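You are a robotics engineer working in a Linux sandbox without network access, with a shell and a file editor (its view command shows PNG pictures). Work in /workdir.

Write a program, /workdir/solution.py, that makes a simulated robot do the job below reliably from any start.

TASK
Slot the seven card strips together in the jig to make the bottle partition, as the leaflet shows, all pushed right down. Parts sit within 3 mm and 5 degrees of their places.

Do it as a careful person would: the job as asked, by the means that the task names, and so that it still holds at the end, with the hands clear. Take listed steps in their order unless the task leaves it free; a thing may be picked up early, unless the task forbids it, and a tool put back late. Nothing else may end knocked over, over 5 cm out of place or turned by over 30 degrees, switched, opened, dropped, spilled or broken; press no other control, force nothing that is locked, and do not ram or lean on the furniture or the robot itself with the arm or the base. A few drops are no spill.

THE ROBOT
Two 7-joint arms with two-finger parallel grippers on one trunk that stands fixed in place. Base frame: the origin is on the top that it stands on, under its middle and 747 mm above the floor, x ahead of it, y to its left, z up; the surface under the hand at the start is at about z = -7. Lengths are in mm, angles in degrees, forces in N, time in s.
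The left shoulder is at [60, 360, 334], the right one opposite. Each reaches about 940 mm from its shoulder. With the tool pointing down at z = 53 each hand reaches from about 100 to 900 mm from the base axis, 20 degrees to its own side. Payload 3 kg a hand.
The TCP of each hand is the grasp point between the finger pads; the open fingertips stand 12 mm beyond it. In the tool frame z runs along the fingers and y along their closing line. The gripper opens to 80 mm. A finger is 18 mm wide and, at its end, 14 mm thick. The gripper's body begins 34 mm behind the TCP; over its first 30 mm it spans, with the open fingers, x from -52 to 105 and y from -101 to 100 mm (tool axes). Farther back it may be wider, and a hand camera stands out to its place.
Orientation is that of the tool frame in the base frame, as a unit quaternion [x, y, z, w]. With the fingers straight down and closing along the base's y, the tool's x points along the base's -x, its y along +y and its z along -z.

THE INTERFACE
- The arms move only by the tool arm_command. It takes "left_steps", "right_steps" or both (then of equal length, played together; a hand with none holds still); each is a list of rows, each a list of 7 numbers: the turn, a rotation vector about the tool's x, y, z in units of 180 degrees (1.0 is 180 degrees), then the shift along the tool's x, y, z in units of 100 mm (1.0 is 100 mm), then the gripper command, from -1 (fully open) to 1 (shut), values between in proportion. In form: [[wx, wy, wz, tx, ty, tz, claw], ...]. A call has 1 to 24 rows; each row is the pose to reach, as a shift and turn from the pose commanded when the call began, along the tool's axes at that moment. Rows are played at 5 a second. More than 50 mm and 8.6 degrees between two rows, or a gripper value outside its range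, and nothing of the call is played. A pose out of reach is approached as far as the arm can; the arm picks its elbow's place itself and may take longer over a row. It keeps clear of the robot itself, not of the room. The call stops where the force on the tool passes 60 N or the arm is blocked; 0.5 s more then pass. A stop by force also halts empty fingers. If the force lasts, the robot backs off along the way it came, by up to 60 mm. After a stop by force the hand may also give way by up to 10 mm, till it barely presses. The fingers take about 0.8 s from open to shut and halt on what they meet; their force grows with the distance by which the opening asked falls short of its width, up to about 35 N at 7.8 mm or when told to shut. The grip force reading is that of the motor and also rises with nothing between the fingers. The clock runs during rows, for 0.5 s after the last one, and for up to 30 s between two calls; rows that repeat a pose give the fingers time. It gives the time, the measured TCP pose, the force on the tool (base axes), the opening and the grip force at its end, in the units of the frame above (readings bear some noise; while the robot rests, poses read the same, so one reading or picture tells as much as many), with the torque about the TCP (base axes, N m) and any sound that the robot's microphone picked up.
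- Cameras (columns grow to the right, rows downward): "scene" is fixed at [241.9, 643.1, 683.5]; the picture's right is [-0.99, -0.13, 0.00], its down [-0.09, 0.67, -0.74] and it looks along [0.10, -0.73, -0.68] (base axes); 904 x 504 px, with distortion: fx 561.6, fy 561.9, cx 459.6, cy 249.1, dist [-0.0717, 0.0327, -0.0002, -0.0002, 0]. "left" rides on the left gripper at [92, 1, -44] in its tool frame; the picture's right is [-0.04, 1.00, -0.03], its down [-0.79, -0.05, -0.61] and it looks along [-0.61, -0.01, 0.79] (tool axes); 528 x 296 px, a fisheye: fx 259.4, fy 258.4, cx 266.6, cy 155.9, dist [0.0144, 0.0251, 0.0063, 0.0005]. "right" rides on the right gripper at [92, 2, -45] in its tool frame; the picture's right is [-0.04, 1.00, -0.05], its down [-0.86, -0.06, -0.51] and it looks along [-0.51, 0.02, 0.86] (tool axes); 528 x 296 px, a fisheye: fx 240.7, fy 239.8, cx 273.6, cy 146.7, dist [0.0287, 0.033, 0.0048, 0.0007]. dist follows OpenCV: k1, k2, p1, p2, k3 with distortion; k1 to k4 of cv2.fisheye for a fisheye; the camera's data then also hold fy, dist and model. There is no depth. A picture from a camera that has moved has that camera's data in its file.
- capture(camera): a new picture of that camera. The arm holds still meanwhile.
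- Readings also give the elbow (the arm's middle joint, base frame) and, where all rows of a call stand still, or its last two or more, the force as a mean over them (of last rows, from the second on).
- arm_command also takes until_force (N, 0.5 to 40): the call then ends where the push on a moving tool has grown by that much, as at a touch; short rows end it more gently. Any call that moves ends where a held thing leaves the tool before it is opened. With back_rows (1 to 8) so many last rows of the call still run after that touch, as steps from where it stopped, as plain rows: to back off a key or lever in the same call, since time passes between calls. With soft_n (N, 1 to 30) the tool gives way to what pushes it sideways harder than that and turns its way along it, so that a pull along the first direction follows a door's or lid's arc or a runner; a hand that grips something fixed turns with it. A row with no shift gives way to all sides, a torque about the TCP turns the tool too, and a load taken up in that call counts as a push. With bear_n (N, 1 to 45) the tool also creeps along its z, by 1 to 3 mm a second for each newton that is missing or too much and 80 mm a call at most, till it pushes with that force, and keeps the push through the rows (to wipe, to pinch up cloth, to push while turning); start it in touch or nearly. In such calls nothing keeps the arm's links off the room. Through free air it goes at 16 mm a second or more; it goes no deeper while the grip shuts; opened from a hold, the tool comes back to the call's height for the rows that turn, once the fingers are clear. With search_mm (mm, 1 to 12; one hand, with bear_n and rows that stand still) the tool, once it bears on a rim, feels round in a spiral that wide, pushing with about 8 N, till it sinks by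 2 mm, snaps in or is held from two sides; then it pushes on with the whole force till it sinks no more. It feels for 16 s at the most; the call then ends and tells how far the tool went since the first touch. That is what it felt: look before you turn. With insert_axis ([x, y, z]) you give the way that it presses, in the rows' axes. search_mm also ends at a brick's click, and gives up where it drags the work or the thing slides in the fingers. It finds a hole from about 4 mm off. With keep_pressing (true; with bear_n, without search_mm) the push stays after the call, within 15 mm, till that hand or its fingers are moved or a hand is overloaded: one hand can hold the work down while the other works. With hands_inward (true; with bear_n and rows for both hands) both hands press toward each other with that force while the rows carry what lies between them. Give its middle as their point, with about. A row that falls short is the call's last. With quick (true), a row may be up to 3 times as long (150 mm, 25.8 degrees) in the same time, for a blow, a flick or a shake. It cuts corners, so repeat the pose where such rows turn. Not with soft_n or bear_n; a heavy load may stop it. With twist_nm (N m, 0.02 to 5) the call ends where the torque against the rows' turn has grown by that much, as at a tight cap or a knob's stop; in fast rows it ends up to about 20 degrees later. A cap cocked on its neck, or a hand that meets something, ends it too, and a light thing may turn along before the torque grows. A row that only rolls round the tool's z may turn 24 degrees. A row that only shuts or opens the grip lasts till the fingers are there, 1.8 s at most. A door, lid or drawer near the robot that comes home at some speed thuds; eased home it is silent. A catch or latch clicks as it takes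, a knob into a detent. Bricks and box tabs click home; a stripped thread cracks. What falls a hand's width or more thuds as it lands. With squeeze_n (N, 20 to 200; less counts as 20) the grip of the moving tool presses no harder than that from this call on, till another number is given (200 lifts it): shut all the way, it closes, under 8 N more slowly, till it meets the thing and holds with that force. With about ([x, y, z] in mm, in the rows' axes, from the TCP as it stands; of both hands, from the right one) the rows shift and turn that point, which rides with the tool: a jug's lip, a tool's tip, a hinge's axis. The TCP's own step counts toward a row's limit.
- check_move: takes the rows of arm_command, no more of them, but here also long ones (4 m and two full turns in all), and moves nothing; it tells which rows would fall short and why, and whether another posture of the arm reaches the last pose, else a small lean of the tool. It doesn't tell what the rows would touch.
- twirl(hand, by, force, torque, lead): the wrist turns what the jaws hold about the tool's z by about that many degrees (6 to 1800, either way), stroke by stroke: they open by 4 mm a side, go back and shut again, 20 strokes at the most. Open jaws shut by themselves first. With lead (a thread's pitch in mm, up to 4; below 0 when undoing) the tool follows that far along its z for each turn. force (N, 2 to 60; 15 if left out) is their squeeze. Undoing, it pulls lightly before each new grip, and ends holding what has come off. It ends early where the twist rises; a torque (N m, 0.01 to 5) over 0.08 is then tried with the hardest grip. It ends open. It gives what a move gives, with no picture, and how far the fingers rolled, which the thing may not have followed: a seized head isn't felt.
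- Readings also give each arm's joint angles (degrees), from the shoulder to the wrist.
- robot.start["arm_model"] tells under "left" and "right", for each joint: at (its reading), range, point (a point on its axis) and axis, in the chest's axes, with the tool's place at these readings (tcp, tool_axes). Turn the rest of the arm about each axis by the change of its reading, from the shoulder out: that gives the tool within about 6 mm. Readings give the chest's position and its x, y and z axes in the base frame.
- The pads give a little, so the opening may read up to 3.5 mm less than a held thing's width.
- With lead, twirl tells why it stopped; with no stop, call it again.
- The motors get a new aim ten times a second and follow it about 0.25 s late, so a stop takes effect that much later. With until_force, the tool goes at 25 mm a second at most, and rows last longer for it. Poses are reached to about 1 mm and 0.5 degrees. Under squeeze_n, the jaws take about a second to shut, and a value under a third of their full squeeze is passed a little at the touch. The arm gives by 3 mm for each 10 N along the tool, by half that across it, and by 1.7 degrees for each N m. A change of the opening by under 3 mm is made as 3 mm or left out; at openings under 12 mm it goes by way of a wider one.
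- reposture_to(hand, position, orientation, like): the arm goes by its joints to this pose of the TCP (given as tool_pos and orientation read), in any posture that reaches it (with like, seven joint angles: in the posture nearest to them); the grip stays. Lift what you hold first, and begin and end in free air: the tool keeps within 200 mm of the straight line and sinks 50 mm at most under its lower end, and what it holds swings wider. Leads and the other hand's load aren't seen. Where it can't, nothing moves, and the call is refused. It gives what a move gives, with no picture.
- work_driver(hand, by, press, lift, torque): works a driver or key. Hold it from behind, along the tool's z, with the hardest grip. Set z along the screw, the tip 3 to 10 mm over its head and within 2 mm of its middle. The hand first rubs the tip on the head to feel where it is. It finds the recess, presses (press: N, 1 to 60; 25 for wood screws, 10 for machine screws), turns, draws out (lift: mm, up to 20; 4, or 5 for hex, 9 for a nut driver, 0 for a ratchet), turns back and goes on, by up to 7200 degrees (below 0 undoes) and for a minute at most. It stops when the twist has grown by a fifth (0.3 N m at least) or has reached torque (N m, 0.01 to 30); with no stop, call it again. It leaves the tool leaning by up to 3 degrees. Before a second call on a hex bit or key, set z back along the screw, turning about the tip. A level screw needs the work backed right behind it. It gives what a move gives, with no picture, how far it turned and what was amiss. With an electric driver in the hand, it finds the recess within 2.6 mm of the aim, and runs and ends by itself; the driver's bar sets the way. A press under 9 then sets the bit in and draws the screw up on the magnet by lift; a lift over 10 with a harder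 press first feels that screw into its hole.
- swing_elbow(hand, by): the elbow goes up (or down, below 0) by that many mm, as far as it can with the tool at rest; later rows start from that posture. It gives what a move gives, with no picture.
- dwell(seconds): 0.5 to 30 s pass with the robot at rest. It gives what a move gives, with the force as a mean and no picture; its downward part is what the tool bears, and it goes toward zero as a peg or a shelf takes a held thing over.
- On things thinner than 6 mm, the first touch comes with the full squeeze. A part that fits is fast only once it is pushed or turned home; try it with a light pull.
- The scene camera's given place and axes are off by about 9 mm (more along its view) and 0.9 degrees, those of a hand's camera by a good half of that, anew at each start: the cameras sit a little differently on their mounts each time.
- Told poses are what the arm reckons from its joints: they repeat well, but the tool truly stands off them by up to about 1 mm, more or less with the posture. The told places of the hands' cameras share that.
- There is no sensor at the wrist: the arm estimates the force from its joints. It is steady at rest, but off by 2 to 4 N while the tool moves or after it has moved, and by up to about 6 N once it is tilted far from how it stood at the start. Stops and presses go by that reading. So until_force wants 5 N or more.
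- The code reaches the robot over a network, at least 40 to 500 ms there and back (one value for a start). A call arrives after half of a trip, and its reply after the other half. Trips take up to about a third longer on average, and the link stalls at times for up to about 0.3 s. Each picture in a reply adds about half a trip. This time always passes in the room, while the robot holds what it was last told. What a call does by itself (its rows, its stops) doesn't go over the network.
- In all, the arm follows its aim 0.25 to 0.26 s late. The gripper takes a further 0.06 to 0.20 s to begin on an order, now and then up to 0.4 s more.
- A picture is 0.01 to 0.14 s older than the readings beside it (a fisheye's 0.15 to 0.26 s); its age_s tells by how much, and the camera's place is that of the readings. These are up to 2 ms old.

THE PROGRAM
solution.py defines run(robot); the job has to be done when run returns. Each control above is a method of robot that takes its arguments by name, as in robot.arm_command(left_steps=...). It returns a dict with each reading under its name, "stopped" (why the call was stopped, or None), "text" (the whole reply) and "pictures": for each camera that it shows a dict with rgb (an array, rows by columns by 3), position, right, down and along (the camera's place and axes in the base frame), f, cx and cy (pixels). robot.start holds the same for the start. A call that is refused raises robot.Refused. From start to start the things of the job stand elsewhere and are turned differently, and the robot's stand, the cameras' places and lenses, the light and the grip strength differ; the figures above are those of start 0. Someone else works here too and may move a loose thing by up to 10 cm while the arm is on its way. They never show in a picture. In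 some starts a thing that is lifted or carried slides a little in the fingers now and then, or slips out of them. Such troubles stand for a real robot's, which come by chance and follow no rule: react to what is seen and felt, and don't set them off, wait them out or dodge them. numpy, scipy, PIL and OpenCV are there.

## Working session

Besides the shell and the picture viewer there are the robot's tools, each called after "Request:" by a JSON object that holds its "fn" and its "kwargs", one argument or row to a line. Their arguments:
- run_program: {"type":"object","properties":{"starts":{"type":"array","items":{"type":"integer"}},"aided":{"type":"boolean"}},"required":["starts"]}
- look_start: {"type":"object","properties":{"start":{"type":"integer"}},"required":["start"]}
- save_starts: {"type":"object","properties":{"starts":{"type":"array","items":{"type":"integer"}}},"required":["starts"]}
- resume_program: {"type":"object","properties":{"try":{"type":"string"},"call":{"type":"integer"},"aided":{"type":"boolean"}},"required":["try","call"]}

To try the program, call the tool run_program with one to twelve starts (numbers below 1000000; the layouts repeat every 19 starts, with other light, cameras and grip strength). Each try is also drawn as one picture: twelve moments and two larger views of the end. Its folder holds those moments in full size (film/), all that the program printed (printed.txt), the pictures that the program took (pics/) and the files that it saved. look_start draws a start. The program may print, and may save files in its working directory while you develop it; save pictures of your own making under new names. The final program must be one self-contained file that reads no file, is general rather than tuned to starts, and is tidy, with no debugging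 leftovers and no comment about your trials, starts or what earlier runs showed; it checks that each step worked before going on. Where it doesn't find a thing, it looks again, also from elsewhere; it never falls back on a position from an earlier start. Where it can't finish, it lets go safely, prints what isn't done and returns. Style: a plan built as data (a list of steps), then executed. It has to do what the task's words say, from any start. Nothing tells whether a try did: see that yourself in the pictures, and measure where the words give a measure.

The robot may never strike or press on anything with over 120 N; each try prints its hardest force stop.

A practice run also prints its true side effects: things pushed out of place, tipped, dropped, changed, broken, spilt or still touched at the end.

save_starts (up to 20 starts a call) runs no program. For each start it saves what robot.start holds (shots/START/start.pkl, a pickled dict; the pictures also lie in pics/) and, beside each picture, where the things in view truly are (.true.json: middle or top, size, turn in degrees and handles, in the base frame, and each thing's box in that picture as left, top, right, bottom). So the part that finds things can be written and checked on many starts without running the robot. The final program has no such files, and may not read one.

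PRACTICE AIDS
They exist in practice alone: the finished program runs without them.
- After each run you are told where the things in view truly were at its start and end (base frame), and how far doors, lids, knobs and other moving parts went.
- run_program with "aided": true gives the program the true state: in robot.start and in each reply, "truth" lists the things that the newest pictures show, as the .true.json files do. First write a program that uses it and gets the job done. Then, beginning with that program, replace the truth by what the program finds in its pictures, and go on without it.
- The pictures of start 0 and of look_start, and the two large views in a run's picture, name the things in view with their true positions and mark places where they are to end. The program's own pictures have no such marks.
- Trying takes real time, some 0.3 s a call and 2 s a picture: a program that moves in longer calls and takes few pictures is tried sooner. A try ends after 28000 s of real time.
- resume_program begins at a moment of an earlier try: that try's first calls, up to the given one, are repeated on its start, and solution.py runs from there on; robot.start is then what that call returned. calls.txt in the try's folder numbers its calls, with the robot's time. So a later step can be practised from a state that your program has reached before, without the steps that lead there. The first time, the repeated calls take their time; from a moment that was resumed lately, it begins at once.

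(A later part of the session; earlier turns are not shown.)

```bash
cd /workdir && cat src/75_rescue.py
```

```text
# ---------------------------------------------------------------- picking up a strip that has fallen

# The trunk's foot and bracket and the arms' base plates, in the base frame; the rest of the bench, in the jig's.
ROBOT_FEET = (box((-52, 52), (-52, 52), (-30, 75)) + box((0, 78), (-30, 30), (-30, 115))
              + box((-90, 152), (255, 465), (-30, 10)) + box((-90, 152), (-465, -255), (-30, 10)))
OTHERS_ROOM = sum((box(xs, ys, (-30, 15)) for xs, ys in (
    ((-500, 500), (300, 900)), ((-500, 500), (-900, -310)), ((105, 500), (-900, 900)))), NOTHING)
TABLE = box((-900, 900), (-900, 900), (TABLE_Z - 30.0, TABLE_Z))
BANKS = (0.0, 12.0, 22.0, 28.0, 34.0, 45.0)
HOLDS = (20.0, 14.0, 10.0, 7.0)      # how far the fingertips go past the strip's edge
TEETH = {"long": (0.0, 38.0, -38.0, 73.0, -73.0), "short": (19.0, -19.0, 52.0, -52.0, 62.0, -62.0)}
BESIDE_JIG = -PLATE[0] - HEIGHT / 2 - 3.0      # the middle of a strip that lies along the jig's near side

# Tipping a flat strip up about its foot at the jig's side. One finger lifts the free edge, the other takes over with
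# its tip well under it, and the first swings across, so that the strip rises between the two.
# A stage is a push (N) with keys: the rows that lead there, the strip's angle, the slack to its edge, the tool's
# pitch, yaw and bank, and the point of the fingers that bears: how far aside, and how far up from their tips.
TIPPING_GAP = 30.0
TIPPING_START = (0.5, 14.0, 16, 0, 0, -28.5, 0.0)
TIPPING = [(0, [(6, 0.5, 1.0, 16, 0, 0, -28.5, 0.0), (1, 0.5, 2.0, 16, 4, 0, -28.5, 0.0),
                (1, -1, 1.5, 16, 4, 0, -28.5, 0.0)]),
           (7, [(1, -1, 0.0, 16, 4, 0, -28.5, 0.0), (4, -1, 0.0, 16, 4, 0, -28.5, 0.0)]),
           (7, [(9, 16, 0.0, 16, 4, -13.5, -28.5, 0.0)]),
           (7, [(3, 16, 0.0, 16, 0, -13.5, -28.5, 0.0), (1, 16, 0.0, 16, 0, -13.5, 28.5, 13.6),
                (3, 16, 0.0, 15, -4, -13.5, 28.5, 13.6)]),
           (7, [(7, 23, 0.0, 10, -4, -24, 28.5, 13.6)]),
           (7, [(3, 23, 0.0, 10, 0, -24, 28.5, 13.6), (1, 23, 0.0, 10, 0, -24, 15.0, 7.6),
                (3, 23, 0.0, 10, 6, -24, 15.0, 7.6)]),
           (6, [(16, 34, 0.0, 16, 55, -24, 15.0, 7.6)]),
           (0, [(1, 34, 0.5, 16, 55, -24, 15.0, 7.6), (18, 55, 0.5, -10, 90, 0, 15.0, 7.6)]),
           (0, [(10, 72, 0.0, 0, 90, 0, 15.0, 20.0)])]


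@dataclass(frozen=True, eq=False)
class Tipping:
    """A way to tip a strip up: by which hand, where along the jig's side, and which way round the hand swings."""
    hand: Hand
    y: float
    sense: float

    def inward(self, angle):
        return self.hand.jig.axes @ turn("y", angle)[:, 0]

    def pose(self, angle, slack, pitch, yaw, bank, aside, up):
        jig, aside = self.hand.jig, self.sense * aside
        axes = jig.axes @ turn("YZX", [pitch, self.sense * yaw, self.sense * bank]) @ FINGERS_DOWN
        foot = jig.point([-PLATE[0], self.y, TABLE_Z]) + 1.04 * aside * jig.axes[:, 1]
        edge = foot - (HEIGHT * jig.scale + slack) * self.inward(angle)
        return Pose.of(edge - axes @ [-9.0, aside, FINGERTIP - up], axes)

    @cached_property
    def keys(self):
        return [self.pose(*TIPPING_START)] + [self.pose(*keys[-1][1:]) for _, keys in TIPPING]

    def fits(self, obstacles):
        return all(self.hand.fits(pose, TIPPING_GAP, obstacles) for pose in self.keys[::-1])

    def cost(self):
        return sum(self.hand.strain(pose) + abs(self.hand.span(pose) - 470.0) / 300.0 for pose in self.keys)

    def perform(self):
        hand, last = self.hand, TIPPING_START
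        hand.opening = TIPPING_GAP
        rise = hand.touch(self.keys[0], 5.0).at[2] - self.pose(0.0, *last[1:]).at[2]
        hand.play([self.keys[0].raised(rise)] * 2)
        for push, keys in TIPPING:
            inward = hand.aim.axes.T @ self.inward((last[0] + keys[-1][1]) / 2)
            poses = []
            for rows, *key in keys:
                poses += [self.pose(*values).raised(rise) for values in np.linspace(last, key, rows + 1)[1:]]
                last = key
            if hand.play(poses, **(dict(bear_n=push, insert_axis=inward.tolist()) if push else {})):
                raise Trouble("the hand was stopped while tipping a strip up")
            if norm(hand.pose.at - poses[-1].at) > 10.0:
                raise Trouble("the fingers lost the edge of the strip that they were tipping up")
        hand.set_jaws(0.0)


def lying_frame(frame):
    """The level frame of a lying strip, with x from its bottom edge to its top edge."""
    return Frame.level(frame.at, np.degrees(np.arctan2(frame.axes[1, 2], frame.axes[0, 2])))


def sliding_route(kind, start, goal_ys, obstacles, cell=8.0, step=10.0):
    """Level frames that lead a flat strip round the obstacles, till its bottom edge lies along the jig's side."""
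    ranges = np.arange(0.0, 360.0, step), BESIDE_JIG + around(200.0, cell), around(320.0, cell)
    gaps = np.min([obstacles.distance(grid(*ranges[1:], TABLE_Z + height)) for height in (4.0, 50.0)], axis=0)
    nearness = np.exp(-np.maximum(gaps, -15.0) / 7.0).reshape(len(ranges[1]), -1)
    window = around(96.0, cell)
    covered = ((np.abs(grid(window, window) @ turn("z", yaw)[:2, :2]) < [HEIGHT / 2 + 2, LENGTH[kind] / 2 + 8]).all(1)
               for yaw in ranges[0])
    toll = np.array([30.0 * cv2.dilate(nearness, np.uint8(area).reshape(len(window), -1)) for area in covered])
    toll[:, 0], toll[:, :, 0] = np.inf, np.inf

    def node(*values):
        return tuple(np.abs(marks - value).argmin() for marks, value in zip(ranges, values))
    goals = {node(180.0, BESIDE_JIG, y): y for y in goal_ys}
    moves, to_go = grid(*[(-1, 0, 1)] * 3).astype(int), np.full(toll.shape, np.inf)
    to_go[tuple(zip(*goals))] = 0.0
    for _ in range(90):
        to_go = np.minimum(to_go, toll + grey_erosion(to_go, structure=-norm(moves).reshape(3, 3, 3), mode="wrap"))
    here, route = node(start.yaw % 360.0, *start.at[:2]), [np.array([start.yaw, *start.at[:2]])]
    while here not in goals and len(route) < 90:
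        nodes = (here + moves) % toll.shape
        best = np.argmin(to_go[tuple(nodes.T)] + 0.99 * norm(moves))
        here = tuple(nodes[best])
        route.append(route[-1] + moves[best] * [step, cell, cell])
    rest = np.array([wrap(180.0 - route[-1][0]), BESIDE_JIG - route[-1][1], goals.get(here, 0.0) - route[-1][2]])
    route = np.repeat([route[0], *route, route[-1] + rest, route[-1] + rest], 2, axis=0)
    return [Frame.level([x, y, start.at[2]], yaw) for yaw, x, y in gaussian_filter1d(route, 1.2, 0, mode="nearest")]


@dataclass(frozen=True, eq=False)
class Grasp:
    """A way to take a fallen strip, by its top edge or else, upended, by its bottom edge."""
    grip: Grip
    pose: Pose
    opening: float
    upended: bool


class Rescue:
    """One step toward getting a fallen strip back into a rack."""

    def __init__(self, job, strip):
        self.job, self.hands, self.kind, self.frame = job, job.hands, strip.kind, strip.frame
        self.obstacles = job.obstacles

    def act(self):
        """Returns the frame that the strip should have now, or None if it stands in a rack."""
        if self.frame.point(STRIPS[self.kind].edges)[..., 2].max() > TABLE_Z + 7.0:
            grasp = next(self.grasps(), None)
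            return self.lift(grasp) if grasp else self.drag()
        lying = lying_frame(self.frame)
        if abs(lying.at[0] - BESIDE_JIG) < 4.0 and abs(wrap(lying.yaw - 180.0)) < 4.0:
            for tipping in self.tippings(lying.at[1]):
                return self.tip_up(tipping)
        return self.slide(lying)

    def grasps(self):
        """Ways to get the fingers round one of the strip's long edges, the easiest first."""
        options = []
        for upended, turned, bank, hold in itertools.product((False, True), (False, True), BANKS, HOLDS):
            frame = half_turned(self.frame.nudged([0, 0, 0, 180.0 * upended, 0, 0]), turned)
            _, slope, lean = Rotation.from_matrix(frame.axes).as_euler("ZYX", degrees=True)
            skew = lean - np.copysign(bank, lean)
            _, sine, cosine = np.abs(turn("x", skew)[:, 2])
            if abs(lean) < bank or abs(skew) > 72.0 or abs(slope) > 35.0 or hold > 30.0 * cosine:
                continue
            under, over = 4.0 + 2.0 * cosine, 4.0 + (2.0 + hold * sine) / cosine      # from the edge to each finger
            held = frame.nudged([0, 0, 0, -skew, 0, 0], UP * HEIGHT / 2)
            held = held.nudged([0, np.copysign(over - under, skew) / 2, GRIP_DEPTH + FINGERTIP - hold, 0, 0, 0])
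            for hand, along, pitch in itertools.product(self.hands, TEETH[self.kind], (0.0, 15.0)):
                grip = Grip(hand, self.kind, along, pitch)
                cost = grip.cost(held) - hold / 3.0 + (skew / 25.0) ** 2 + bank / 15.0 + 4.0 * upended
                options.append((cost + self.job.whim(), Grasp(grip, grip.pose(held), under + over, upended)))
                object.__setattr__(options[-1][1], 'info', (hand.side[0], along, pitch, bank, round(skew), hold, upended))  #dev
        firm = self.job.firm + TABLE
        for _, grasp in sorted(options, key=lambda option: option[0]):
            hand = grasp.grip.hand
            if hand.fits(grasp.pose, 0.0, firm) and all(
                    hand.fits(grasp.pose.backed(by), grasp.opening, self.obstacles) for by in (0.0, 30.0)):
                yield grasp

    def lift(self, grasp):
        say('lift' + ','.join(map(str, grasp.info)).replace('.0', ''))  #dev
        grip, hand = grasp.grip, grasp.grip.hand
        hand.opening = grasp.opening
        hand.visit(grasp.pose.backed(30.0))
        met = hand.feel(grasp.pose.backed(30.0), 8.0) or hand.feel(grasp.pose, 6.0, 2.5)
        if met and norm(hand.pose.at - grasp.pose.at) > 8.0:
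            raise Trouble(f"the fingers did not get round the fallen {self.kind} strip")
        hand.set_jaws(0.0)
        say('g%.0f' % hand.gap)  #dev
        if self.job.seated and abs(self.frame.at[1]) < PLATE[1] and abs(self.frame.axes[0, 0]) > 0.9:
            # Pressed sideways, the long strips jam in the jig's combs and do not come up with a strip that is astride.
            hand.play(hand.path(hand.aim.backed(12.0), 1.5), bear_n=7.0, insert_axis=[1.0, 0.0, 0.0])
        hand.play(hand.path(hand.aim.raised(45.0), 2.5))
        say('g%.1f' % hand.gap)  #dev
        if hand.gap > 1.5 * CARD:
            self.part(grip)
        self.job.shelve(self.hand_over(grip) if grasp.upended else grip)

    def part(self, grip):
        """Of two strips that came up together, put the lower one back into its slot and take the higher one."""
        say('part')  #dev
        hand = grip.hand
        slot = min(self.job.slots, key=lambda slot: norm(slot.at - hand.tool.at))
        self.job.set_down(grip, [slot])
        self.job.loose.append(Strip(self.kind, slot))
        for _ in range(6):
            hand.go(hand.aim.raised(5.0))
            hand.set_jaws(0.0)
            if hand.gap < 1.5 * CARD:
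                return
            hand.set_jaws(JAWS)

    def hand_over(self, grip):
        """Pass a strip that hangs upside down to the other hand, which takes it by its top edge."""
        say('hand')  #dev
        giver, taker = grip.hand, grip.hand.partner
        if not giver.holds:
            raise Trouble(f"the fingers do not hold the {self.kind} strip")
        taker.opening = 30.0
        reach = (HEIGHT / 2 - GRIP_DEPTH) * giver.jig.scale + 2.0
        meeting = {hand: Pose(np.array([400.0, hand.sign * reach, 400.0]), 0.0, 0.0, -90.0 * hand.sign)
                   for hand in (giver, taker)}
        for hand, pose in meeting.items():
            hand.cruise(pose.backed(150.0))
        giver.go(Pose.of(meeting[giver].at, meeting[giver].axes @ turn("y", grip.pitch)))
        taker.go(meeting[taker].backed(60.0))
        taker.feel(meeting[taker], 10.0)
        taker.set_jaws(0.0)
        if taker.holds:
            giver.set_jaws(30.0)
        for hand, pose in meeting.items():
            hand.go(pose.backed(150.0), 15.0)
        return replace(grip, hand=taker, pitch=0.0)

    def tippings(self, y):
        """Ways to tip up the strip if it lies there along the jig's side, the easiest first."""
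        options = [Tipping(hand, y + slot, sense) for hand, slot, sense in itertools.product(
            self.hands, {"long": (-19.0, 19.0), "short": around(24.0, 8.0)}[self.kind], (1.0, -1.0))]
        options.sort(key=lambda tipping: tipping.cost() + self.job.whim())
        return (tipping for tipping in options if abs(tipping.y) < 80.0 and tipping.fits(self.obstacles))

    def tip_up(self, tipping):
        say('tip')  #dev
        tipping.perform()
        along = (tipping.y - self.frame.at[1]) * tipping.sense
        return self.job.shelve(Grip(tipping.hand, self.kind, along, 0.0))

    def slide(self, lying):
        """Slide the flat strip over the table toward a place where it can be tipped up."""
        say('slide')  #dev
        goal_ys = [y for y in around(76.0, 19.0) if next(self.tippings(y), None)]
        if not goal_ys:
            raise Trouble(f"there is no room to tip up the fallen {self.kind} strip")
        route = sliding_route(self.kind, lying, goal_ys, self.obstacles)
        return self.draw([frame @ lying.inverse for frame in route], bear_n=9.0)

    def drag(self):
        """Draw the strip off what it lies on, toward the free table."""
        say('drag')  #dev
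        corners = self.frame.point(STRIPS[self.kind].edges[:, 0])
        shifts = [Frame.level([-by, 0.0, 0.0]) for by in np.arange(0.0, max(corners[:, 0].max() + 95.0, 30.0), 5.0)]
        feet = ROBOT_FEET.placed(self.hands[0].jig.inverse)
        free = itertools.takewhile(lambda shift: feet.distance(shift.point(corners)).min() > 0.0, shifts)
        return self.draw(list(free), until_force=15.0)

    def draw(self, moves, **manner):
        """Bear on the strip with the fingertips and take it through as many of the moves as the hand can follow."""
        options = []
        for hand, gap, pose, penalty in self.presses():
            tool, poses = hand.jig.inverse @ pose.frame, []
            for number, move in enumerate(moves):
                there = hand.jig @ move @ tool
                pose = Pose.of(there.at, there.axes)
                if gap == 0.0 and abs(move.yaw) > 20.0:
                    break
                if number % 3 == 0 and not hand.fits(pose.raised(3.0), gap, self.obstacles):
                    poses = poses[:-2]
                    break
                poses.append(pose)
            options.append((penalty + self.job.whim() - len(poses), hand, gap, poses))
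        _, hand, hand.opening, poses = min(options, key=lambda option: option[0] + 1000.0 * (len(option[3]) < 4))
        if len(poses) < 4:
            raise Trouble(f"the fingers cannot get at the fallen {self.kind} strip")
        say(f'{len(poses)}/{len(moves)}')  #dev
        hand.touch(poses[0], 6.0)
        sink = hand.aim.at[2] - poses[0].at[2]
        hand.play([pose.raised(sink) for pose in poses], **manner)
        hand.go(hand.aim.raised(20.0), 10.0)
        return moves[len(poses) - 1] @ self.frame

    def presses(self):
        """Ways to set the fingertips on the strip: the hand, the jaws' opening, the tool's pose and a penalty."""
        face = self.frame.point(grid(around(LENGTH[self.kind] / 2, 2.0), (-CARD / 2, CARD / 2), around(HEIGHT / 2, 2.0)))
        holds = [(80.0, side + skew, abs(skew) / 10.0) for side in (90.0, -90.0) for skew in (0.0, 20.0, -20.0)]
        holds += [(0.0, heading, 5.0) for heading in (0.0, 90.0, 180.0, -90.0)]
        for hand, along, (gap, heading, penalty) in itertools.product(self.hands, (0.0, -19.0, 19.0), holds):
            over = Frame.level(self.frame.point([along, 0.0, 0.0]), self.frame.yaw + heading)
            x, y, z = over.inverse.point(face).T
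            under = (np.abs(x) < 10.0) & (np.abs(np.abs(y) - gap / 2 - 7.0) < 8.0)
            if under.any():
                at = hand.jig.point(over.at + z[under].max() * UP) + FINGERTIP * UP
                pose = Pose(at, hand.jig.yaw + over.yaw)
                yield hand, gap, pose, penalty + abs(along) / 10.0 + hand.strain(pose)
```

```bash
cd /workdir && cat src/80_job.py
```

```text
# ---------------------------------------------------------------- the job

RACK_Y = {"left": 207.0, "right": -207.0}      # a rack stands about here, beyond each end of the jig
COUNT = {"long": 3, "short": 4}
SURVEY_SPOTS = [(x, y) for x in (340, 440) for y in (-100, -330, 100, 300)]      # in the base frame
SEARCH_SPOTS = np.vstack([grid(-20, around(220, 110), 15), grid(-150, around(160, 160), 0)])
LIKELY, SURE = 8.0, 14.0      # evidence for a fallen strip


class Job:
    """The two hands, the strips that still stand in the racks, and those that are in the jig."""

    def __init__(self, robot):
        self.robot = robot
        self.arms = self.hands = left, right = Hand(robot, "left"), Hand(robot, "right")
        left.partner, right.partner = right, left
        self.racks, self.loose, self.seated = {}, [], []
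        self.upset, self.setbacks, self.dice = False, 0, np.random.default_rng(0)

    @property
    def busy_hand(self):
        return min(self.hands, key=lambda hand: hand.aim.at[2])

    @property
    def slots(self):
        return [rack @ Frame.level([0.0, y, RACK_Z + HEIGHT / 2])
                for side, rack in self.racks.items() for y in RACK_SLOTS[side]]

    @property
    def firm(self):
        return sum((RACKS[side].placed(frame) for side, frame in self.racks.items()), JIG + shapes_of(self.seated))

    @property
    def known(self):
        return self.firm + shapes_of(self.loose)

    @property
    def obstacles(self):
        return self.known + OTHERS_ROOM + ROBOT_FEET.placed(self.busy_hand.jig.inverse)

    def whim(self):
        """A made-up cost that grows with each setback, so that what has failed is not just done again."""
        return 2.0 * self.setbacks * self.dice.random()

    def find_jig(self):
        self.robot.tag = 'jig'  #dev
        for x, y in SURVEY_SPOTS:
            rough = self.arms[y < 0].survey(x, y)
            hands = [hand for hand in self.arms if rough and hand.study_jig(rough)]
            if hands:
                self.hands = hands
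                return
        raise Trouble("the jig is not to be found")

    def looks(self, target, sights, favourite=None):
        """At least two views of a point of the jig's frame, by the favourite hand or else the handiest."""
        def cost(hand):
            return hand is not favourite, sum(hand.effort(hand.gaze(target, *sight)) for sight in sights)
        for hand in sorted(self.hands, key=cost):
            views = hand.looks(target, sights)
            if len(views) > 1:
                return views
        raise Trouble("neither hand gets a view of the work")

    def find_strips(self):
        self.robot.tag = 'rack'  #dev
        self.loose = []
        for side in sorted(RACKS, key=lambda side: side != self.busy_hand.side):
            middle = (0.0, RACK_Y[side])
            views = self.looks([*middle, 50.0], [(0, 8, 190, -125), (0, 8, 190, 125)])
            strips = find_standing(views, middle, (100.0, 80.0), self.seated)
            if side not in self.racks:
                self.racks[side] = find_rack(views, RACKS[side], middle, self.known + shapes_of(strips))
            self.loose += [strip for strip in strips
                           if any(abs(strip.frame.at[1] - slot.at[1]) < 6.0 for slot in self.slots)]
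        note('found', [(s.kind, s.frame.at) for s in self.loose])  #dev

    def choose(self, strips, place):
        """The easiest way to bring one of the strips to the place: the strip, the grip, and its frames at both ends."""
        options = [(strip, Grip(hand, strip.kind, along, pitch),
                    half_turned(strip.frame, turned), half_turned(place.frame, laid_turned))
                   for strip in strips for hand, along, pitch, turned, laid_turned in itertools.product(
                       self.hands, ALONG[strip.kind], (0.0, 10.0, 17.0, 24.0, -8.0), (False, True), (False, True))]
        return min(options, key=lambda option: option[1].cost(*option[2:]) + abs(option[2].yaw) / 180.0
                   + 0.5 * (option[1].hand is not self.busy_hand))

    def pick(self, place):
        """Take hold of a strip for the place, after a last look at it. Returns it with the tool's pose there."""
        strips = [strip for strip in self.loose if strip.kind == place.kind]
        if not strips:
            raise Trouble(f"no {place.kind} strip stands in a rack")
        strip, grip, *_ = self.choose(strips, place)
        self.loose.remove(strip)
        self.robot.tag = 'strip'  #dev
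        views = self.looks(strip.frame.at + 25.0 * UP, [(0, 12, 165, -95), (0, 12, 165, 95)], grip.hand)
        seen = find_standing(views, strip.frame.at[:2], (45.0, 5.0), self.loose + self.seated)
        if not seen or seen[0].kind != place.kind:
            raise Trouble(f"a {place.kind} strip no longer stands where it did")
        _, grip, source, target = self.choose(seen[:1], place)
        note('plan', strip.kind, source.at, grip.hand.side, grip.along, grip.pitch, round(source.yaw), round(target.yaw), strip.frame.change_to(seen[0].frame))  #dev
        self.robot.tag = f'held {grip.kind} {grip.along:.2f} {grip.pitch}'  #dev
        load = Load(grip, source)
        return load, load.grip.pose(target)

    def slot_in(self, place):
        """Bring a strip from its rack to the place, after tidying up if the last try at that went wrong."""
        if self.upset:
            self.tidy_up(place)
        if place not in self.seated:
            self.upset = True
            self.bring(*self.pick(place))
            self.seated.append(place)
        self.upset = False

    def bring(self, load, home):
        try:
            load.carry_to(home)
            load.work_down(home)
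        except Trouble:
            if load.hand.holds:
                self.shelve(load.grip)
            raise

    def set_down(self, grip, frames):
        """Stand the held strip at the handiest of the frames, and return that one."""
        hand, obstacles = grip.hand, self.obstacles
        if not hand.holds:
            raise Trouble(f"the fingers do not hold the {grip.kind} strip")

        def cost(option):
            pose = grip.pose(half_turned(*option))
            return hand.effort(pose) + 10.0 * hand.strain(pose.raised(LIFT)) + 20.0 * (not hand.fits(pose, 0.0, obstacles))
        frame, turned = min(itertools.product(frames, (False, True)), key=cost)
        hand.set_down(grip.pose(half_turned(frame, turned)))
        return frame

    def shelve(self, grip):
        """Stand the held strip in a free slot of a rack."""
        self.set_down(grip, [slot for slot in self.slots
                             if all(abs(strip.frame.at[1] - slot.at[1]) > 17.0 for strip in self.loose)])

    def missing_kinds(self):
        there = [strip.kind for strip in self.loose + self.seated]
        return [kind for kind in COUNT if there.count(kind) < COUNT[kind]]

    def search(self, near, expected):
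        """Look for a missing strip, first about the given point and then all over the work place."""
        near = np.clip(near, [-200.0, -240.0, 0.0], [0.0, 240.0, 15.0])
        finds = [(LIKELY, None)]
        for spot in [near, *sorted(SEARCH_SPOTS, key=lambda spot: norm(spot - near))]:
            worth, strip = self.look_for_strip(spot, expected)
            if worth > 0.7 * LIKELY and norm((strip.frame.at - spot)[:2]) > 60.0:
                worth, strip = self.look_for_strip(strip.frame.at, [strip])
            finds.append((worth, strip))
            if worth > SURE:
                break
        return max(finds, key=lambda find: find[0])[1]

    def look_for_strip(self, spot, expected):
        hand = min(self.hands, key=lambda hand: abs(hand.span(Pose(hand.jig.point(spot + 120.0 * UP), 0.0)) - 450.0))
        hand.opening = 80.0
        self.robot.tag = f'fallen {self.robot.n}'  #dev
        views = hand.looks(spot, [(0, 15, 215, -115), (0, 35, 225, 0), (0, 15, 215, 115), (-70, 0, 205, 70)])
        find = find_fallen(views, self.missing_kinds(), spot, self.known, expected) if len(views) > 1 else (0.0, None)
        report(self, hand, spot, expected, find[1])  #dev
        return find

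    def tidy_up(self, place):
        """Take stock after a setback, and stand what has fallen in a rack again, unless it fell into its place."""
        near, expected, self.setbacks = self.busy_hand.tool.at, [place], 0
#final        self.find_strips()
        if 'again' in vars(self): near, expected, self.setbacks = vars(self).pop('again')  #dev
        else: self.find_strips()  #dev
        for _ in range(24):
            self.again = near, expected, self.setbacks; checkpoint(self, 'search'); del self.again  #dev
            strip = self.missing_kinds() and self.search(near, expected)
            if not strip:
                break
            if place not in self.seated and is_caught(strip, place):
                self.seated.append(place)
                self.push_down(place)
                continue
            try:
                frame = Rescue(self, strip).act()
            except Trouble as trouble:
                print(f"Setback: {trouble}.")
                self.setbacks += 1
                self.busy_hand.let_go()
                frame = replace(strip.frame, at=self.busy_hand.tool.at)
            if frame:
                near, expected = frame.at, [strip, Strip(strip.kind, frame)]
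            else:
                near, expected = self.busy_hand.tool.at, []
                self.find_strips()

    def push_down(self, place):
        """Press on the strip's top edge, and feel that it is right down at both ends. True if it gave way."""
        befores, afters = np.transpose([self.press(place.frame.point([along, 0.0, HEIGHT / 2]))
                                        for along in (0.0, -PITCH, PITCH)])
        say('p' + ','.join('%.1f' % b + ('>%.1f' % a) * int(a != b) for b, a in zip(befores, afters)))  #dev
        if max(afters[1:]) > 2.0:
            raise Trouble(f"a {place.kind} strip stays {max(afters[1:]):.0f} mm high")
        return max(befores - afters) > 1.0

    def press(self, point):
        """Press on a point of the jig's frame, askew so that no strip gets between the fingers."""
        options = [(hand, hand.tips_at(point, heading, pitch)) for hand, heading, pitch in itertools.product(
            self.hands, range(-150, 180, 30), (0.0, 12.0, 24.0)) if heading % 90]
        hand, flush = min(options, key=lambda option: option[0].effort(option[1]) + option[1].pitch / 12.0)
        return hand.press(flush)

    def inspect(self):
        """Look the partition over, and press again what seems to have come up meanwhile."""
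        self.robot.tag = 'inspect'  #dev
        high = [place for place, rise in self.rises(self.seated) if rise > 1.8]
        if any([self.push_down(place) for place in high]):
            raise Trouble("a strip had come up again")

    def rises(self, places):
        """For each place, how far the higher end of its strip stands above it."""
        views = self.busy_hand.looks(30.0 * UP, [(0, 30, 175, -70), (0, 0, 175, 70), (-90, 10, 185, 0)])
        for place in places:
            fit = fit_seated(views, place, [other for other in self.seated if other is not place])
            ends = [[end * LENGTH[place.kind] / 2, 0.0, 0.0] for end in (1, -1)]
            note('seated', place.kind, place.frame.change_to(fit.frame), round(fit.support, 2))  #dev
            yield place, np.max((fit.frame.point(ends) - place.frame.point(ends))[:, 2]) * (place.kind == "short")

    def clear_hands(self):
        for hand in (self.busy_hand, self.busy_hand.partner):
            hand.park()

    def let_go(self):
        for hand in self.arms:
            hand.let_go()
        self.clear_hands()


# ---------------------------------------------------------------- the plan

@dataclass(frozen=True)
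class Step:
    words: str
    action: Callable
    arguments: tuple = ()
    tries: int = 4

    def perform(self, job):
        """Try the step till it works. False if it doesn't."""
        for _ in range(self.tries):
            checkpoint(job, self.words)  #dev
            try:
                self.action(job, *self.arguments)
                return True
            except (Trouble, job.robot.Refused) as trouble:
                print(f"Setback: {trouble}.")
        return False


# The leaflet's steps: the long strips with their slots up, then the inner and the outer short ones with theirs down.
LEAFLET = [("long", [("far", PITCH, 0.0), ("middle", 0.0, 0.0), ("near", -PITCH, 0.0)]),
           ("short", [("inner left", 0.0, 0.5 * PITCH), ("inner right", 0.0, -0.5 * PITCH)]),
           ("short", [("outer left", 0.0, 1.5 * PITCH), ("outer right", 0.0, -1.5 * PITCH)])]


def make_plan():
    plan = [Step("find the jig", Job.find_jig), Step("find the strips", Job.find_strips)]
    for kind, places in LEAFLET:
        for name, x, y in places:
            place = Strip(kind, Frame.level([x, y, HEIGHT / 2], 90.0 if kind == "long" else 0.0))
            plan.append(Step(f"slot in the {name} {kind} strip", Job.slot_in, (place,), tries=9))
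            if kind == "short":
                plan.append(Step(f"push the {name} {kind} strip right down", Job.push_down, (place,)))
        plan.append(Step("check that all strips so far are right down", Job.inspect))
    return plan + [Step("take the hands clear", Job.clear_hands)]


def run(robot):
    job, plan = restore() or Job(robot), make_plan()  #dev
#final    job, plan = Job(robot), make_plan()
    for number, step in enumerate(plan):
        if number < getattr(job, 'number', 0): continue  #dev
        job.number = number  #dev
        if before(job, step): return  #dev
        if not step.perform(job):
            print('FAILED', step.words)  #dev
#final            print("Not done: " + "; ".join(rest.words for rest in plan[number:]) + ".")
            with suppress(Trouble, robot.Refused):
                job.let_go()
            return
    print("The partition is made, with all seven strips right down.")
```

```bash
cd /workdir && cat src/40_jig.py src/50_strips.py src/55_fallen.py src/70_load.py
```

```text
# ---------------------------------------------------------------- finding the jig

def wooden_plates(picture, count=2, cell=4.0):
    """Frames for the jig: the best wood-coloured rectangles of its size on the table under the camera."""
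    view, steps, near = View(picture, told_camera(picture)), around(420.0, cell), around(170.0, cell)
    ground = view.camera.at * [1.0, 1.0, 0.0] + grid(steps, steps, 5.0).reshape(len(steps), -1, 3)
    pixels = view.project(ground)
    shown = view.shows(pixels)
    colours = look_up(picture["rgb"], pixels) + 4.0
    tints = colours / colours.sum(-1, keepdims=True)
    red, green, blue = np.moveaxis(tints / np.median(tints[shown], 0), -1, 0)
    hue = (green - blue) / np.maximum(red - blue, 1e-3)
    wood = np.clip((red - blue) / (red + blue) / 0.1 - 0.8, 0.0, 1.0) * (hue > 0.15) * (hue < 1.0) * shown
    window, forms, worth = grid(near, near).reshape(len(near), -1, 2), grid(around(88.0, 2.0), (0.92, 0.97, 1.02)), []
    for yaw, scale in forms:
        outside = (np.abs(window @ turn("z", yaw)[:2, :2]) - scale * PLATE).max(-1)
        plate, rim = outside < 0.0, (outside >= 0.0) & (outside < 25.0)
        worth.append(cv2.filter2D(wood, -1, plate / plate.sum() - rim / rim.sum(), borderType=cv2.BORDER_CONSTANT))
    form, worth = np.argmax(worth, 0), np.max(worth, 0)
    for _ in range(count):
        best = np.unravel_index(worth.argmax(), worth.shape)
        DBG['wood'] = worth[best]  #dev
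        worth[norm(ground - ground[best]) < PLATE[0]] = -1.0
        yield Frame.level(ground[best], *forms[form[best]])


class Eye:
    """A hand's camera. From views of the jig it learns both its own mount and where the jig is for its arm."""
    SPREAD = np.array([15, 15, 15, 0.05, 0.05, 4, 5, 5, 5, 0.5, 0.5, 0.5, 0.06])      # jig, mount, size
    ARM_DOUBT = np.diag([0.35, 0.35, 0.35, 0.05, 0.05, 0.05]) ** 2

    def __init__(self, jig):
        self.first_guess = self.jig = jig
        self.values, self.covariance = np.zeros(len(self.SPREAD)), np.diag(self.SPREAD ** 2)
        self.sightings = []

    def frames(self, values, told):
        """The jig in the base frame, and the camera in the jig's frame."""
        jig = self.first_guess.nudged(values[:6])
        jig = replace(jig, scale=jig.scale + values[12])
        return jig, jig.inverse @ told.nudged(values[6:12])

    def view(self, picture, tool, gap):
        camera = self.frames(self.values, told_camera(picture))[1]
        return View(picture, camera, finger_shape(gap).placed(self.jig.inverse @ tool))

    def learn(self, view, others=NOTHING):
        """Take in one more view of the jig. False if the view doesn't show it."""
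        slack = np.clip(3.0 * self.doubt(view), 3.0, 24.0)
        changes = grid(around(slack, 1.5), around(slack, 1.5), around(slack, 3.0), 0, 0, around(slack / 9, 1.0))
        worth = rate(view, *view.sample(JIG, ORIGIN, others, 12.0), ORIGIN, changes)
        guess = ORIGIN.nudged(changes[worth.argmax()])
        fit = fit_shape([view], JIG, guess, (5, 5, 8, 1, 1, 1), (4, 3, 3, 2, 1.5), others)
        DBG['support'] = fit.support  #dev
        if fit.support < 0.6:
            return False
        sharpness = np.linalg.cholesky(np.linalg.inv(fit.doubt + self.ARM_DOUBT)).T
        self.sightings.append((told_camera(view.picture), fit.frame.inverse @ view.camera, sharpness))
        for tolerance in (100.0, 10.0, 4.0):
            self.values, self.covariance = settle(self.misses, 1.0, self.values, self.SPREAD, tolerance, 2)
        self.jig = self.frames(self.values, view.camera)[0]
        return True

    def doubt(self, view):
        """How far the jig may lie from where the view is expected to show it."""
        cameras = (self.frames(self.values + step, told_camera(view.picture))[1]
                   for step in np.linalg.cholesky(self.covariance).T)
        return norm([norm(gap_between(view.camera, camera)[:3]) for camera in cameras])

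    def misses(self, values):
        return np.concatenate([sharpness @ gap_between(seen, self.frames(values, told)[1])
                               for told, seen, sharpness in self.sightings])


def gap_between(camera, other):
    """How far the jig seems shifted and turned if the camera is taken for the other."""
    return ORIGIN.change_to(camera @ replace(other, scale=camera.scale).inverse)


def find_rack(views, shape, middle, others):
    """The frame of a rack that stands near a point of the jig's frame."""
    guess = Frame.level([*middle, 0.0])
    changes = grid(around(24.0, 1.5), around(24.0, 1.5), 0, 0, 0, 0)
    worth = sum(rate(view, *view.sample(shape, guess, others), guess, changes) for view in views)
    return fit_shape(views, shape, guess.nudged(changes[worth.argmax()]), (2, 2, 0.1, 0.05, 0.05, 0.5), (2, 1.5), others).frame


# ---------------------------------------------------------------- finding the strips

@dataclass(frozen=True, eq=False)
class Strip:
    """A strip and where it is in the jig's frame."""
    kind: str
    frame: Frame


def shapes_of(strips):
    return sum((STRIPS[strip.kind].placed(strip.frame) for strip in strips), NOTHING)


def outline_dots(kind):
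    """Points on a strip's outline: close together on the ends and slots, which tell most."""
    edges = strip_shape(kind, 0.0).edges
    edges = edges[:len(edges) // 3]
    along, _, up = np.abs(edges[:, 1] - edges[:, 0]).T
    return dots(edges, (along / 14.0 + up / np.where(up > 40.0, 4.0, 12.0) + 0.3).astype(int))


def fit_strip(views, strip, others, spread=(3, 2, 0.5, 4, 0.5, 1)):
    """Fit a strip to the views. It is tried to both sides too, as one face's edge may pass for the other's."""
    obstacles = JIG + shapes_of(others)
    fits = [fit_shape(views, STRIPS[strip.kind], strip.frame.nudged([0, aside, 0, 0, 0, 0]), spread,
                      (3, 2, 2, 1.5), obstacles) for aside in (0.0, -1.2, 1.2)]
    return max(fits, key=lambda fit: fit.support)


def find_standing(views, middle, reach, known):
    """The strips that stand on edge, crosswise to the jig, about a point of a rack."""
    base = Frame.level([*middle, RACK_Z + HEIGHT / 2])
    changes = grid(around(reach[0], 1.0), around(reach[1], 1.0), 0, 0, 0, 0)
    worths = []
    for kind in LENGTH:
        points, ways = outline_dots(kind)
        upper = points[:, 2] > -12.0
        clearness = np.mean([rate(view, points[upper], ways[upper], base, changes) for view in views], 0)
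        worths.append((clearness - 0.15) * upper.sum())
    worths, found = np.array(worths), {}
    while worths.max() > 4.5:
        kind, best = np.unravel_index(worths.argmax(), worths.shape)
        found[Strip(list(LENGTH)[kind], base.nudged(changes[best]))] = worths.max()
        worths[:, np.abs(changes[:, 1] - changes[best, 1]) < 20.0] = 0.0
    fits = [fit_strip(views, strip, [*known, *(other for other in found if other is not strip)]) for strip in found]
    DBG['stand'] = [(s.kind, w, f.support, f.frame) for s, w, f in zip(found, found.values(), fits)]  #dev
    return [Strip(strip.kind, fit.frame) for strip, fit in zip(found, fits) if found[strip] * fit.support > 4.2]


def fit_seated(views, place, others):
    """Fit a strip that stands at its place in the jig, or somewhat above it."""
    shape, obstacles = STRIPS[place.kind], JIG + shapes_of(others)
    changes = grid(0, around(1.0, 0.5), np.arange(-1.0, 30.0, 0.5), 0, around(8.0, 1.0), 0)
    worth = sum(rate(view, *view.sample(shape, place.frame, obstacles), place.frame, changes) for view in views)
    guess = place.frame.nudged(changes[worth.argmax()])
    return fit_shape(views, shape, guess, (1, 1, 1, 1.5, 1, 0.5), (2, 2, 1.5), obstacles)


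# ---------------------------------------------------------------- finding a strip that lies anyhow

def straightened(view, middle, known):
    """The view as a plain camera would take it when aimed at the middle, without the edges of known things."""
    ahead = (middle - view.camera.at) / norm(middle - view.camera.at)
    axes = Rotation.align_vectors(ahead, view.camera.axes[:, 2])[0].as_matrix() @ view.camera.axes
    focus, half = view.picture["f"], 200
    rays = grid(around(half, 1), around(half, 1), focus)[:, [1, 0, 2]].reshape(2 * half + 1, -1, 3)
    pixels = view.project(view.camera.at + rays @ axes.T)
    plain = View(dict(rgb=look_up(np.float32(view.picture["rgb"]), pixels), f=focus, fy=focus, cx=half, cy=half,
                      model="plain", dist=np.zeros(5)), replace(view.camera, axes=axes), view.fingers)
    blank = np.uint8(~view.shows(pixels))
    u, v = plain.project(plain.sample(known, ORIGIN, spacing=1.0)[0]).round().astype(int).T
    blank[v, u] = 1
    blank |= view.fingers.hides(view.camera.at, view.camera.at + rays.reshape(-1, 3) @ axes.T).reshape(blank.shape)
    plain.grain[cv2.dilate(blank, np.ones((3, 3))) > 0] = 0.0
    return plain


def long_lines(view, count=8, half=45):
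    """The clearest long straight edges of a plain view, each as the rays to its two ends."""
    angles, steps = np.radians(np.arange(0.0, 180.0, 1.5)), around(half, 1)
    window = grid(steps, steps)[:, ::-1].reshape(len(steps), -1, 2)
    worth, normals = np.zeros(view.grain.shape[:2]), np.zeros_like(view.grain)
    for angle in angles:
        normal = np.array([np.cos(angle), np.sin(angle)])
        stroke = np.clip(1.0 - np.abs(window @ normal), 0.0, 1.0) * (norm(window) < half)
        now = cv2.filter2D(view.grain @ np.float32([np.cos(2 * angle), np.sin(2 * angle)]), -1, stroke / stroke.sum(),
                           borderType=cv2.BORDER_CONSTANT)
        normals[now > worth] = normal
        worth = np.maximum(worth, now)
    pixels = np.dstack(np.indices(worth.shape)[::-1]) - view.picture["cx"]
    for _ in range(count):
        best = np.unravel_index(worth.argmax(), worth.shape)
        at, (u, v) = pixels[best], normals[best]
        worth[np.abs((pixels - at) @ [u, v]) < 3.0 + 0.05 * norm(pixels - at)] = 0.0
        yield np.array([[*(at + end * np.array([-v, u])), view.picture["f"]] for end in (-half, half)]) @ view.camera.axes.T


def lines_in_space(views):
    """Long edges on which the views agree, each as its two ends; the clearest first."""
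    heights = grid(*[np.arange(TABLE_Z, 100.0, 1.5)] * 2)
    shares, lines = np.linspace(0.0, 1.0, 14)[:, None], []
    for view in views:
        eye = view.camera.at
        for rays in long_lines(view):
            first, second = np.float32(eye + ((heights - eye[2]) / rays[:, 2]).T[..., None] * rays[:, None])
            ways = (second - first)[:, None]
            worth = sum(other.clearness(first[:, None] + np.float32(shares) * ways, ways / 100.0) for other in views).mean(1)
            best = worth.argmax()
            if leaflet_depth((first[best] + second[best]) / 2) < 0.0:
                lines.append((worth[best], first[best], second[best]))
    distinct = []
    for _, *ends in sorted(lines, key=lambda line: -line[0]):
        if all(norm(np.cross(np.array(ends) - first, second - first)).max() > 4.0 * norm(second - first)
               for first, second in distinct):
            distinct.append(ends)
    return distinct


def frames_on_line(views, kind, first, second, count=3):
    """The best frames for a strip that has one of its long edges on the line."""
    points, ways = outline_dots(kind)
    base = Frame((first + second) / 2, Rotation.align_vectors(second - first, [1.0, 0.0, 0.0])[0].as_matrix())
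    changes = grid(around(LENGTH[kind] / 2 - 15.0, 1.5), 0, 0, around(180.0, 3.0), 0, 0)
    for edge in (UP * HEIGHT / 2, -UP * HEIGHT / 2):
        worth = sum(rate(view, points - edge, ways, base, changes) for view in views)
        for _ in range(count):
            best = changes[worth.argmax()]
            worth[np.abs(wrap(changes[:, 3] - best[3])) < 15.0] = -np.inf
            yield base.nudged(best) @ Frame.level(-edge)


def best_nearby(views, strip):
    """The strip, shifted and turned a little in its plane to suit the views."""
    changes = grid(around(18.0, 1.5), 0, around(18.0, 1.5), 0, around(15.0, 1.5), 0)
    worth = sum(rate(view, *outline_dots(strip.kind), strip.frame, changes) for view in views)
    return Strip(strip.kind, strip.frame.nudged(changes[worth.argmax()]))


def evidence(views, strip, known):
    """How much the views speak for the strip, less what speaks against it: no room for it, or nothing to rest on."""
    points, ways = outline_dots(strip.kind)
    worths, weights = [], []
    for view in views:
        eye = strip.frame.inverse.point(view.camera.at)
        there = strip.frame.point(points + [0.0, np.copysign(CARD / 2, eye[1]), 0.0])
        seen = view.shows(view.project(there)) & ~(known + view.fingers).hides(view.camera.at, there, 1.0)
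        worths.append(np.sum(view.clearness(there, ways @ strip.frame.axes.T)[seen] - 0.15))
        weights.append(min(abs(eye[1]) / norm(eye), 0.35))
    there = strip.frame.point(points)
    gaps = np.minimum(known.distance(there), there[:, 2] - TABLE_Z)
    no_room = (gaps < -1.5) | (leaflet_depth(there) > 15.0) | (np.abs(there[:, 1]) > 335.0)
    return np.dot(worths, weights) / max(sum(weights), 0.6) - 0.5 * no_room.sum() - 0.5 * max(gaps.min() - 5.0, 0.0)


def find_fallen(views, kinds, middle, known, expected=()):
    """The likeliest strip in any position near the middle, with the evidence for it."""
    plain = [straightened(view, middle, known) for view in views]
    guesses = [Strip(kind, frame) for line in lines_in_space(plain)[:6] for kind in kinds
               for frame in frames_on_line(plain, kind, *line)]
    guesses.sort(key=lambda strip: -evidence(plain, strip, known))
    guesses = guesses[:5] + [best_nearby(plain, strip) for strip in expected]
    fitted = [Strip(strip.kind, fit_shape(views, STRIPS[strip.kind], strip.frame, (3, 3, 3, 5, 3, 3), (3, 2, 2, 1.5),
                                          known).frame) for strip in guesses]
    best = max(fitted, key=lambda strip: evidence(plain, strip, known), default=None)
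    DBG.update(plain=plain, worth=best and evidence(plain, best, known), best=best, guesses=[evidence(plain, strip, known) for strip in fitted])  #dev
    return (evidence(plain, best, known) if best else 0.0), best


# ---------------------------------------------------------------- a strip in the hand

GRIP_DEPTH = 11.0       # of the TCP under the strip's top edge
LIFT = 90.0             # a carried strip clears all others
ALONG = {"long": (0.0, PITCH, -PITCH), "short": (PITCH / 2, -PITCH / 2)}      # grips that stay clear of the slots

# Heights over its place: where a strip first meets something, and from where on it stands by itself.
ENTRY = {"long": 25.0, "short": 57.0}
CAUGHT = {"long": 13.0, "short": 46.0}
# The way down, in stages: till what height, at how many mm a row, and with what sway across and along the jig.
WAY_DOWN = {"long": [(12.0, 0.4, (2.0, 2.0)), (0.0, 1.5, (0.0, 0.0))],
            "short": [(41.0, 0.75, (0.0, 1.8)), (29.0, 1.2, (0.0, 0.0)), (17.0, 0.4, (0.0, 2.0)),
                      (0.0, 0.75, (0.0, 1.0))]}
# What to try while a strip gets no further: by how much the aim may run ahead of it, and the sway.
COAXING = {"long": [(5.0, (0, 0)), (2.0, (3, 3)), (4.0, (3, 3)), (1.0, (4, 4)), (5.0, (3, 3))],
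           "short": [(11.0, (0, 0)), (12.0, (0, 3)), (5.0, (0, 4)), (13.0, (2, 3)), (3.0, (3, 4)), (15.0, (0, 3.5))]}


def half_turned(frame, turned):
    return frame.nudged([0, 0, 0, 0, 0, 180.0 * turned])


def is_caught(strip, place):
    """Whether the strip stands in the slots of the place, so that it only wants pushing down."""
    own = place.frame.inverse @ strip.frame
    along, aside, height = own.point(-UP * HEIGHT / 2) + UP * HEIGHT / 2
    return (strip.kind == place.kind and own.axes[2, 2] > 0.97 and abs(own.axes[0, 0]) > 0.995
            and abs(along) < 4.0 and abs(aside) < 5.0 and height < CAUGHT[place.kind])


@dataclass(frozen=True, eq=False)
class Grip:
    """A way to hold a strip: by which hand, where along it, and with what pitch of the tool."""
    hand: Hand
    kind: str
    along: float
    pitch: float

    @property
    def tool(self):
        """The tool in the strip's frame."""
        return Frame(np.array([self.along, 0.0, HEIGHT / 2 - GRIP_DEPTH]),
                     turn("y", self.pitch) @ FINGERS_DOWN, 1.0 / self.hand.jig.scale)

    def pose(self, frame):
        """The tool's pose that has the strip at this frame."""
        tool = self.hand.jig @ frame @ self.tool
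        return Pose.of(tool.at, tool.axes)

    def cost(self, *frames):
        poses = [self.pose(frame) for frame in frames]
        passed = [pose.raised(by) for pose in poses for by in (0.0, LIFT)]
        return (max(map(self.hand.awkwardness, passed)) + 100.0 * (max(map(self.hand.strain, passed)) > 1.0)
                + abs(self.pitch) / 10.0 + abs(self.along - 5.0) / 10.0
                + sum(abs(self.hand.span(pose) - 470.0) / 300.0 for pose in poses))


class Load:
    """A strip between the fingers, from the grasp to the release."""

    def __init__(self, grip, frame):
        self.hand = hand = grip.hand
        self.kind, self.source, self.way_up = grip.kind, grip.pose(frame), hand.jig.axes @ frame.axes[:, 2]
        hand.opening = JAWS
        hand.visit(self.drawn(65.0))
        hand.go(self.drawn(28.0))
        if hand.feel(self.source, 10.0) and norm(hand.pose.at - self.source.at) > 3.0:
            raise Trouble(f"the fingers met something on their way round a {self.kind} strip")
        hand.set_jaws(0.0)
        self.grip = replace(grip, along=frame.inverse.point(hand.tool.at)[0])
        self.first_gap = hand.gap
        if not 0.5 * CARD < hand.gap < 1.5 * CARD:
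            hand.set_jaws(JAWS)
            raise Trouble(f"the fingers did not get hold of a {self.kind} strip")

    def drawn(self, by):
        """The tool's pose with the strip drawn so far out of its rack."""
        return self.source.shifted(by * self.way_up)

    def check_hold(self):
        """The pads sink deeper into a strip that has slid partly out from between them."""
        if not self.hand.holds:
            raise Trouble(f"a {self.kind} strip slipped out of the fingers")
        if self.hand.gap < self.first_gap - 0.25:
            raise Trouble(f"a {self.kind} strip slid in the fingers")

    def carry_to(self, home):
        hand = self.hand
        hand.go(self.drawn(20.0), 5.0)
        self.check_hold()
        hand.go(self.drawn(20.0).raised(LIFT - 20.0), 15.0)
        self.check_hold()
        hand.visit(home.raised(LIFT))
        self.check_hold()
        met = hand.feel(home.raised(ENTRY[self.kind] + 4.0), 8.0)
        self.check_hold()
        if met:
            raise Trouble(f"a {self.kind} strip met something over the jig")

    def work_down(self, home):
        """Ease the strip down to its place, swaying it past the slots' mouths, and let go of it."""
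        hand, coaxing, stalls = self.hand, COAXING[self.kind], 0
        height = hand.pose.at[2] - home.at[2]
        while hand.holds and stalls < len(coaxing) and height > (3.0 if stalls else 0.0):
            pace, sway = next(how for till, *how in WAY_DOWN[self.kind] if height >= till * hand.jig.scale)
            lead, more_sway = coaxing[stalls]
            level = max(hand.aim.at[2] - home.at[2] - len(SWAY) * pace, height - lead)
            hand.sway(home.raised(level), np.maximum(sway, more_sway))
            before, height = height, min(height, hand.pose.at[2] - home.at[2])
            stalls = stalls + 1 if before - height < 1.0 else 0
            note('down %.1f' % height, stalls)  #dev
        say(f'{self.kind[0]}{hand.side[0].upper()}{height:.1f}')  #dev
        if height > CAUGHT[self.kind] * hand.jig.scale:
            self.check_hold()
            raise Trouble(f"a {self.kind} strip did not go into its slots")
        hand.play([home.raised(height + 0.5)] * 2)
        hand.set_jaws(JAWS)
        hand.go(home.raised(max(height, 0.0) + 60.0), 15.0)
```

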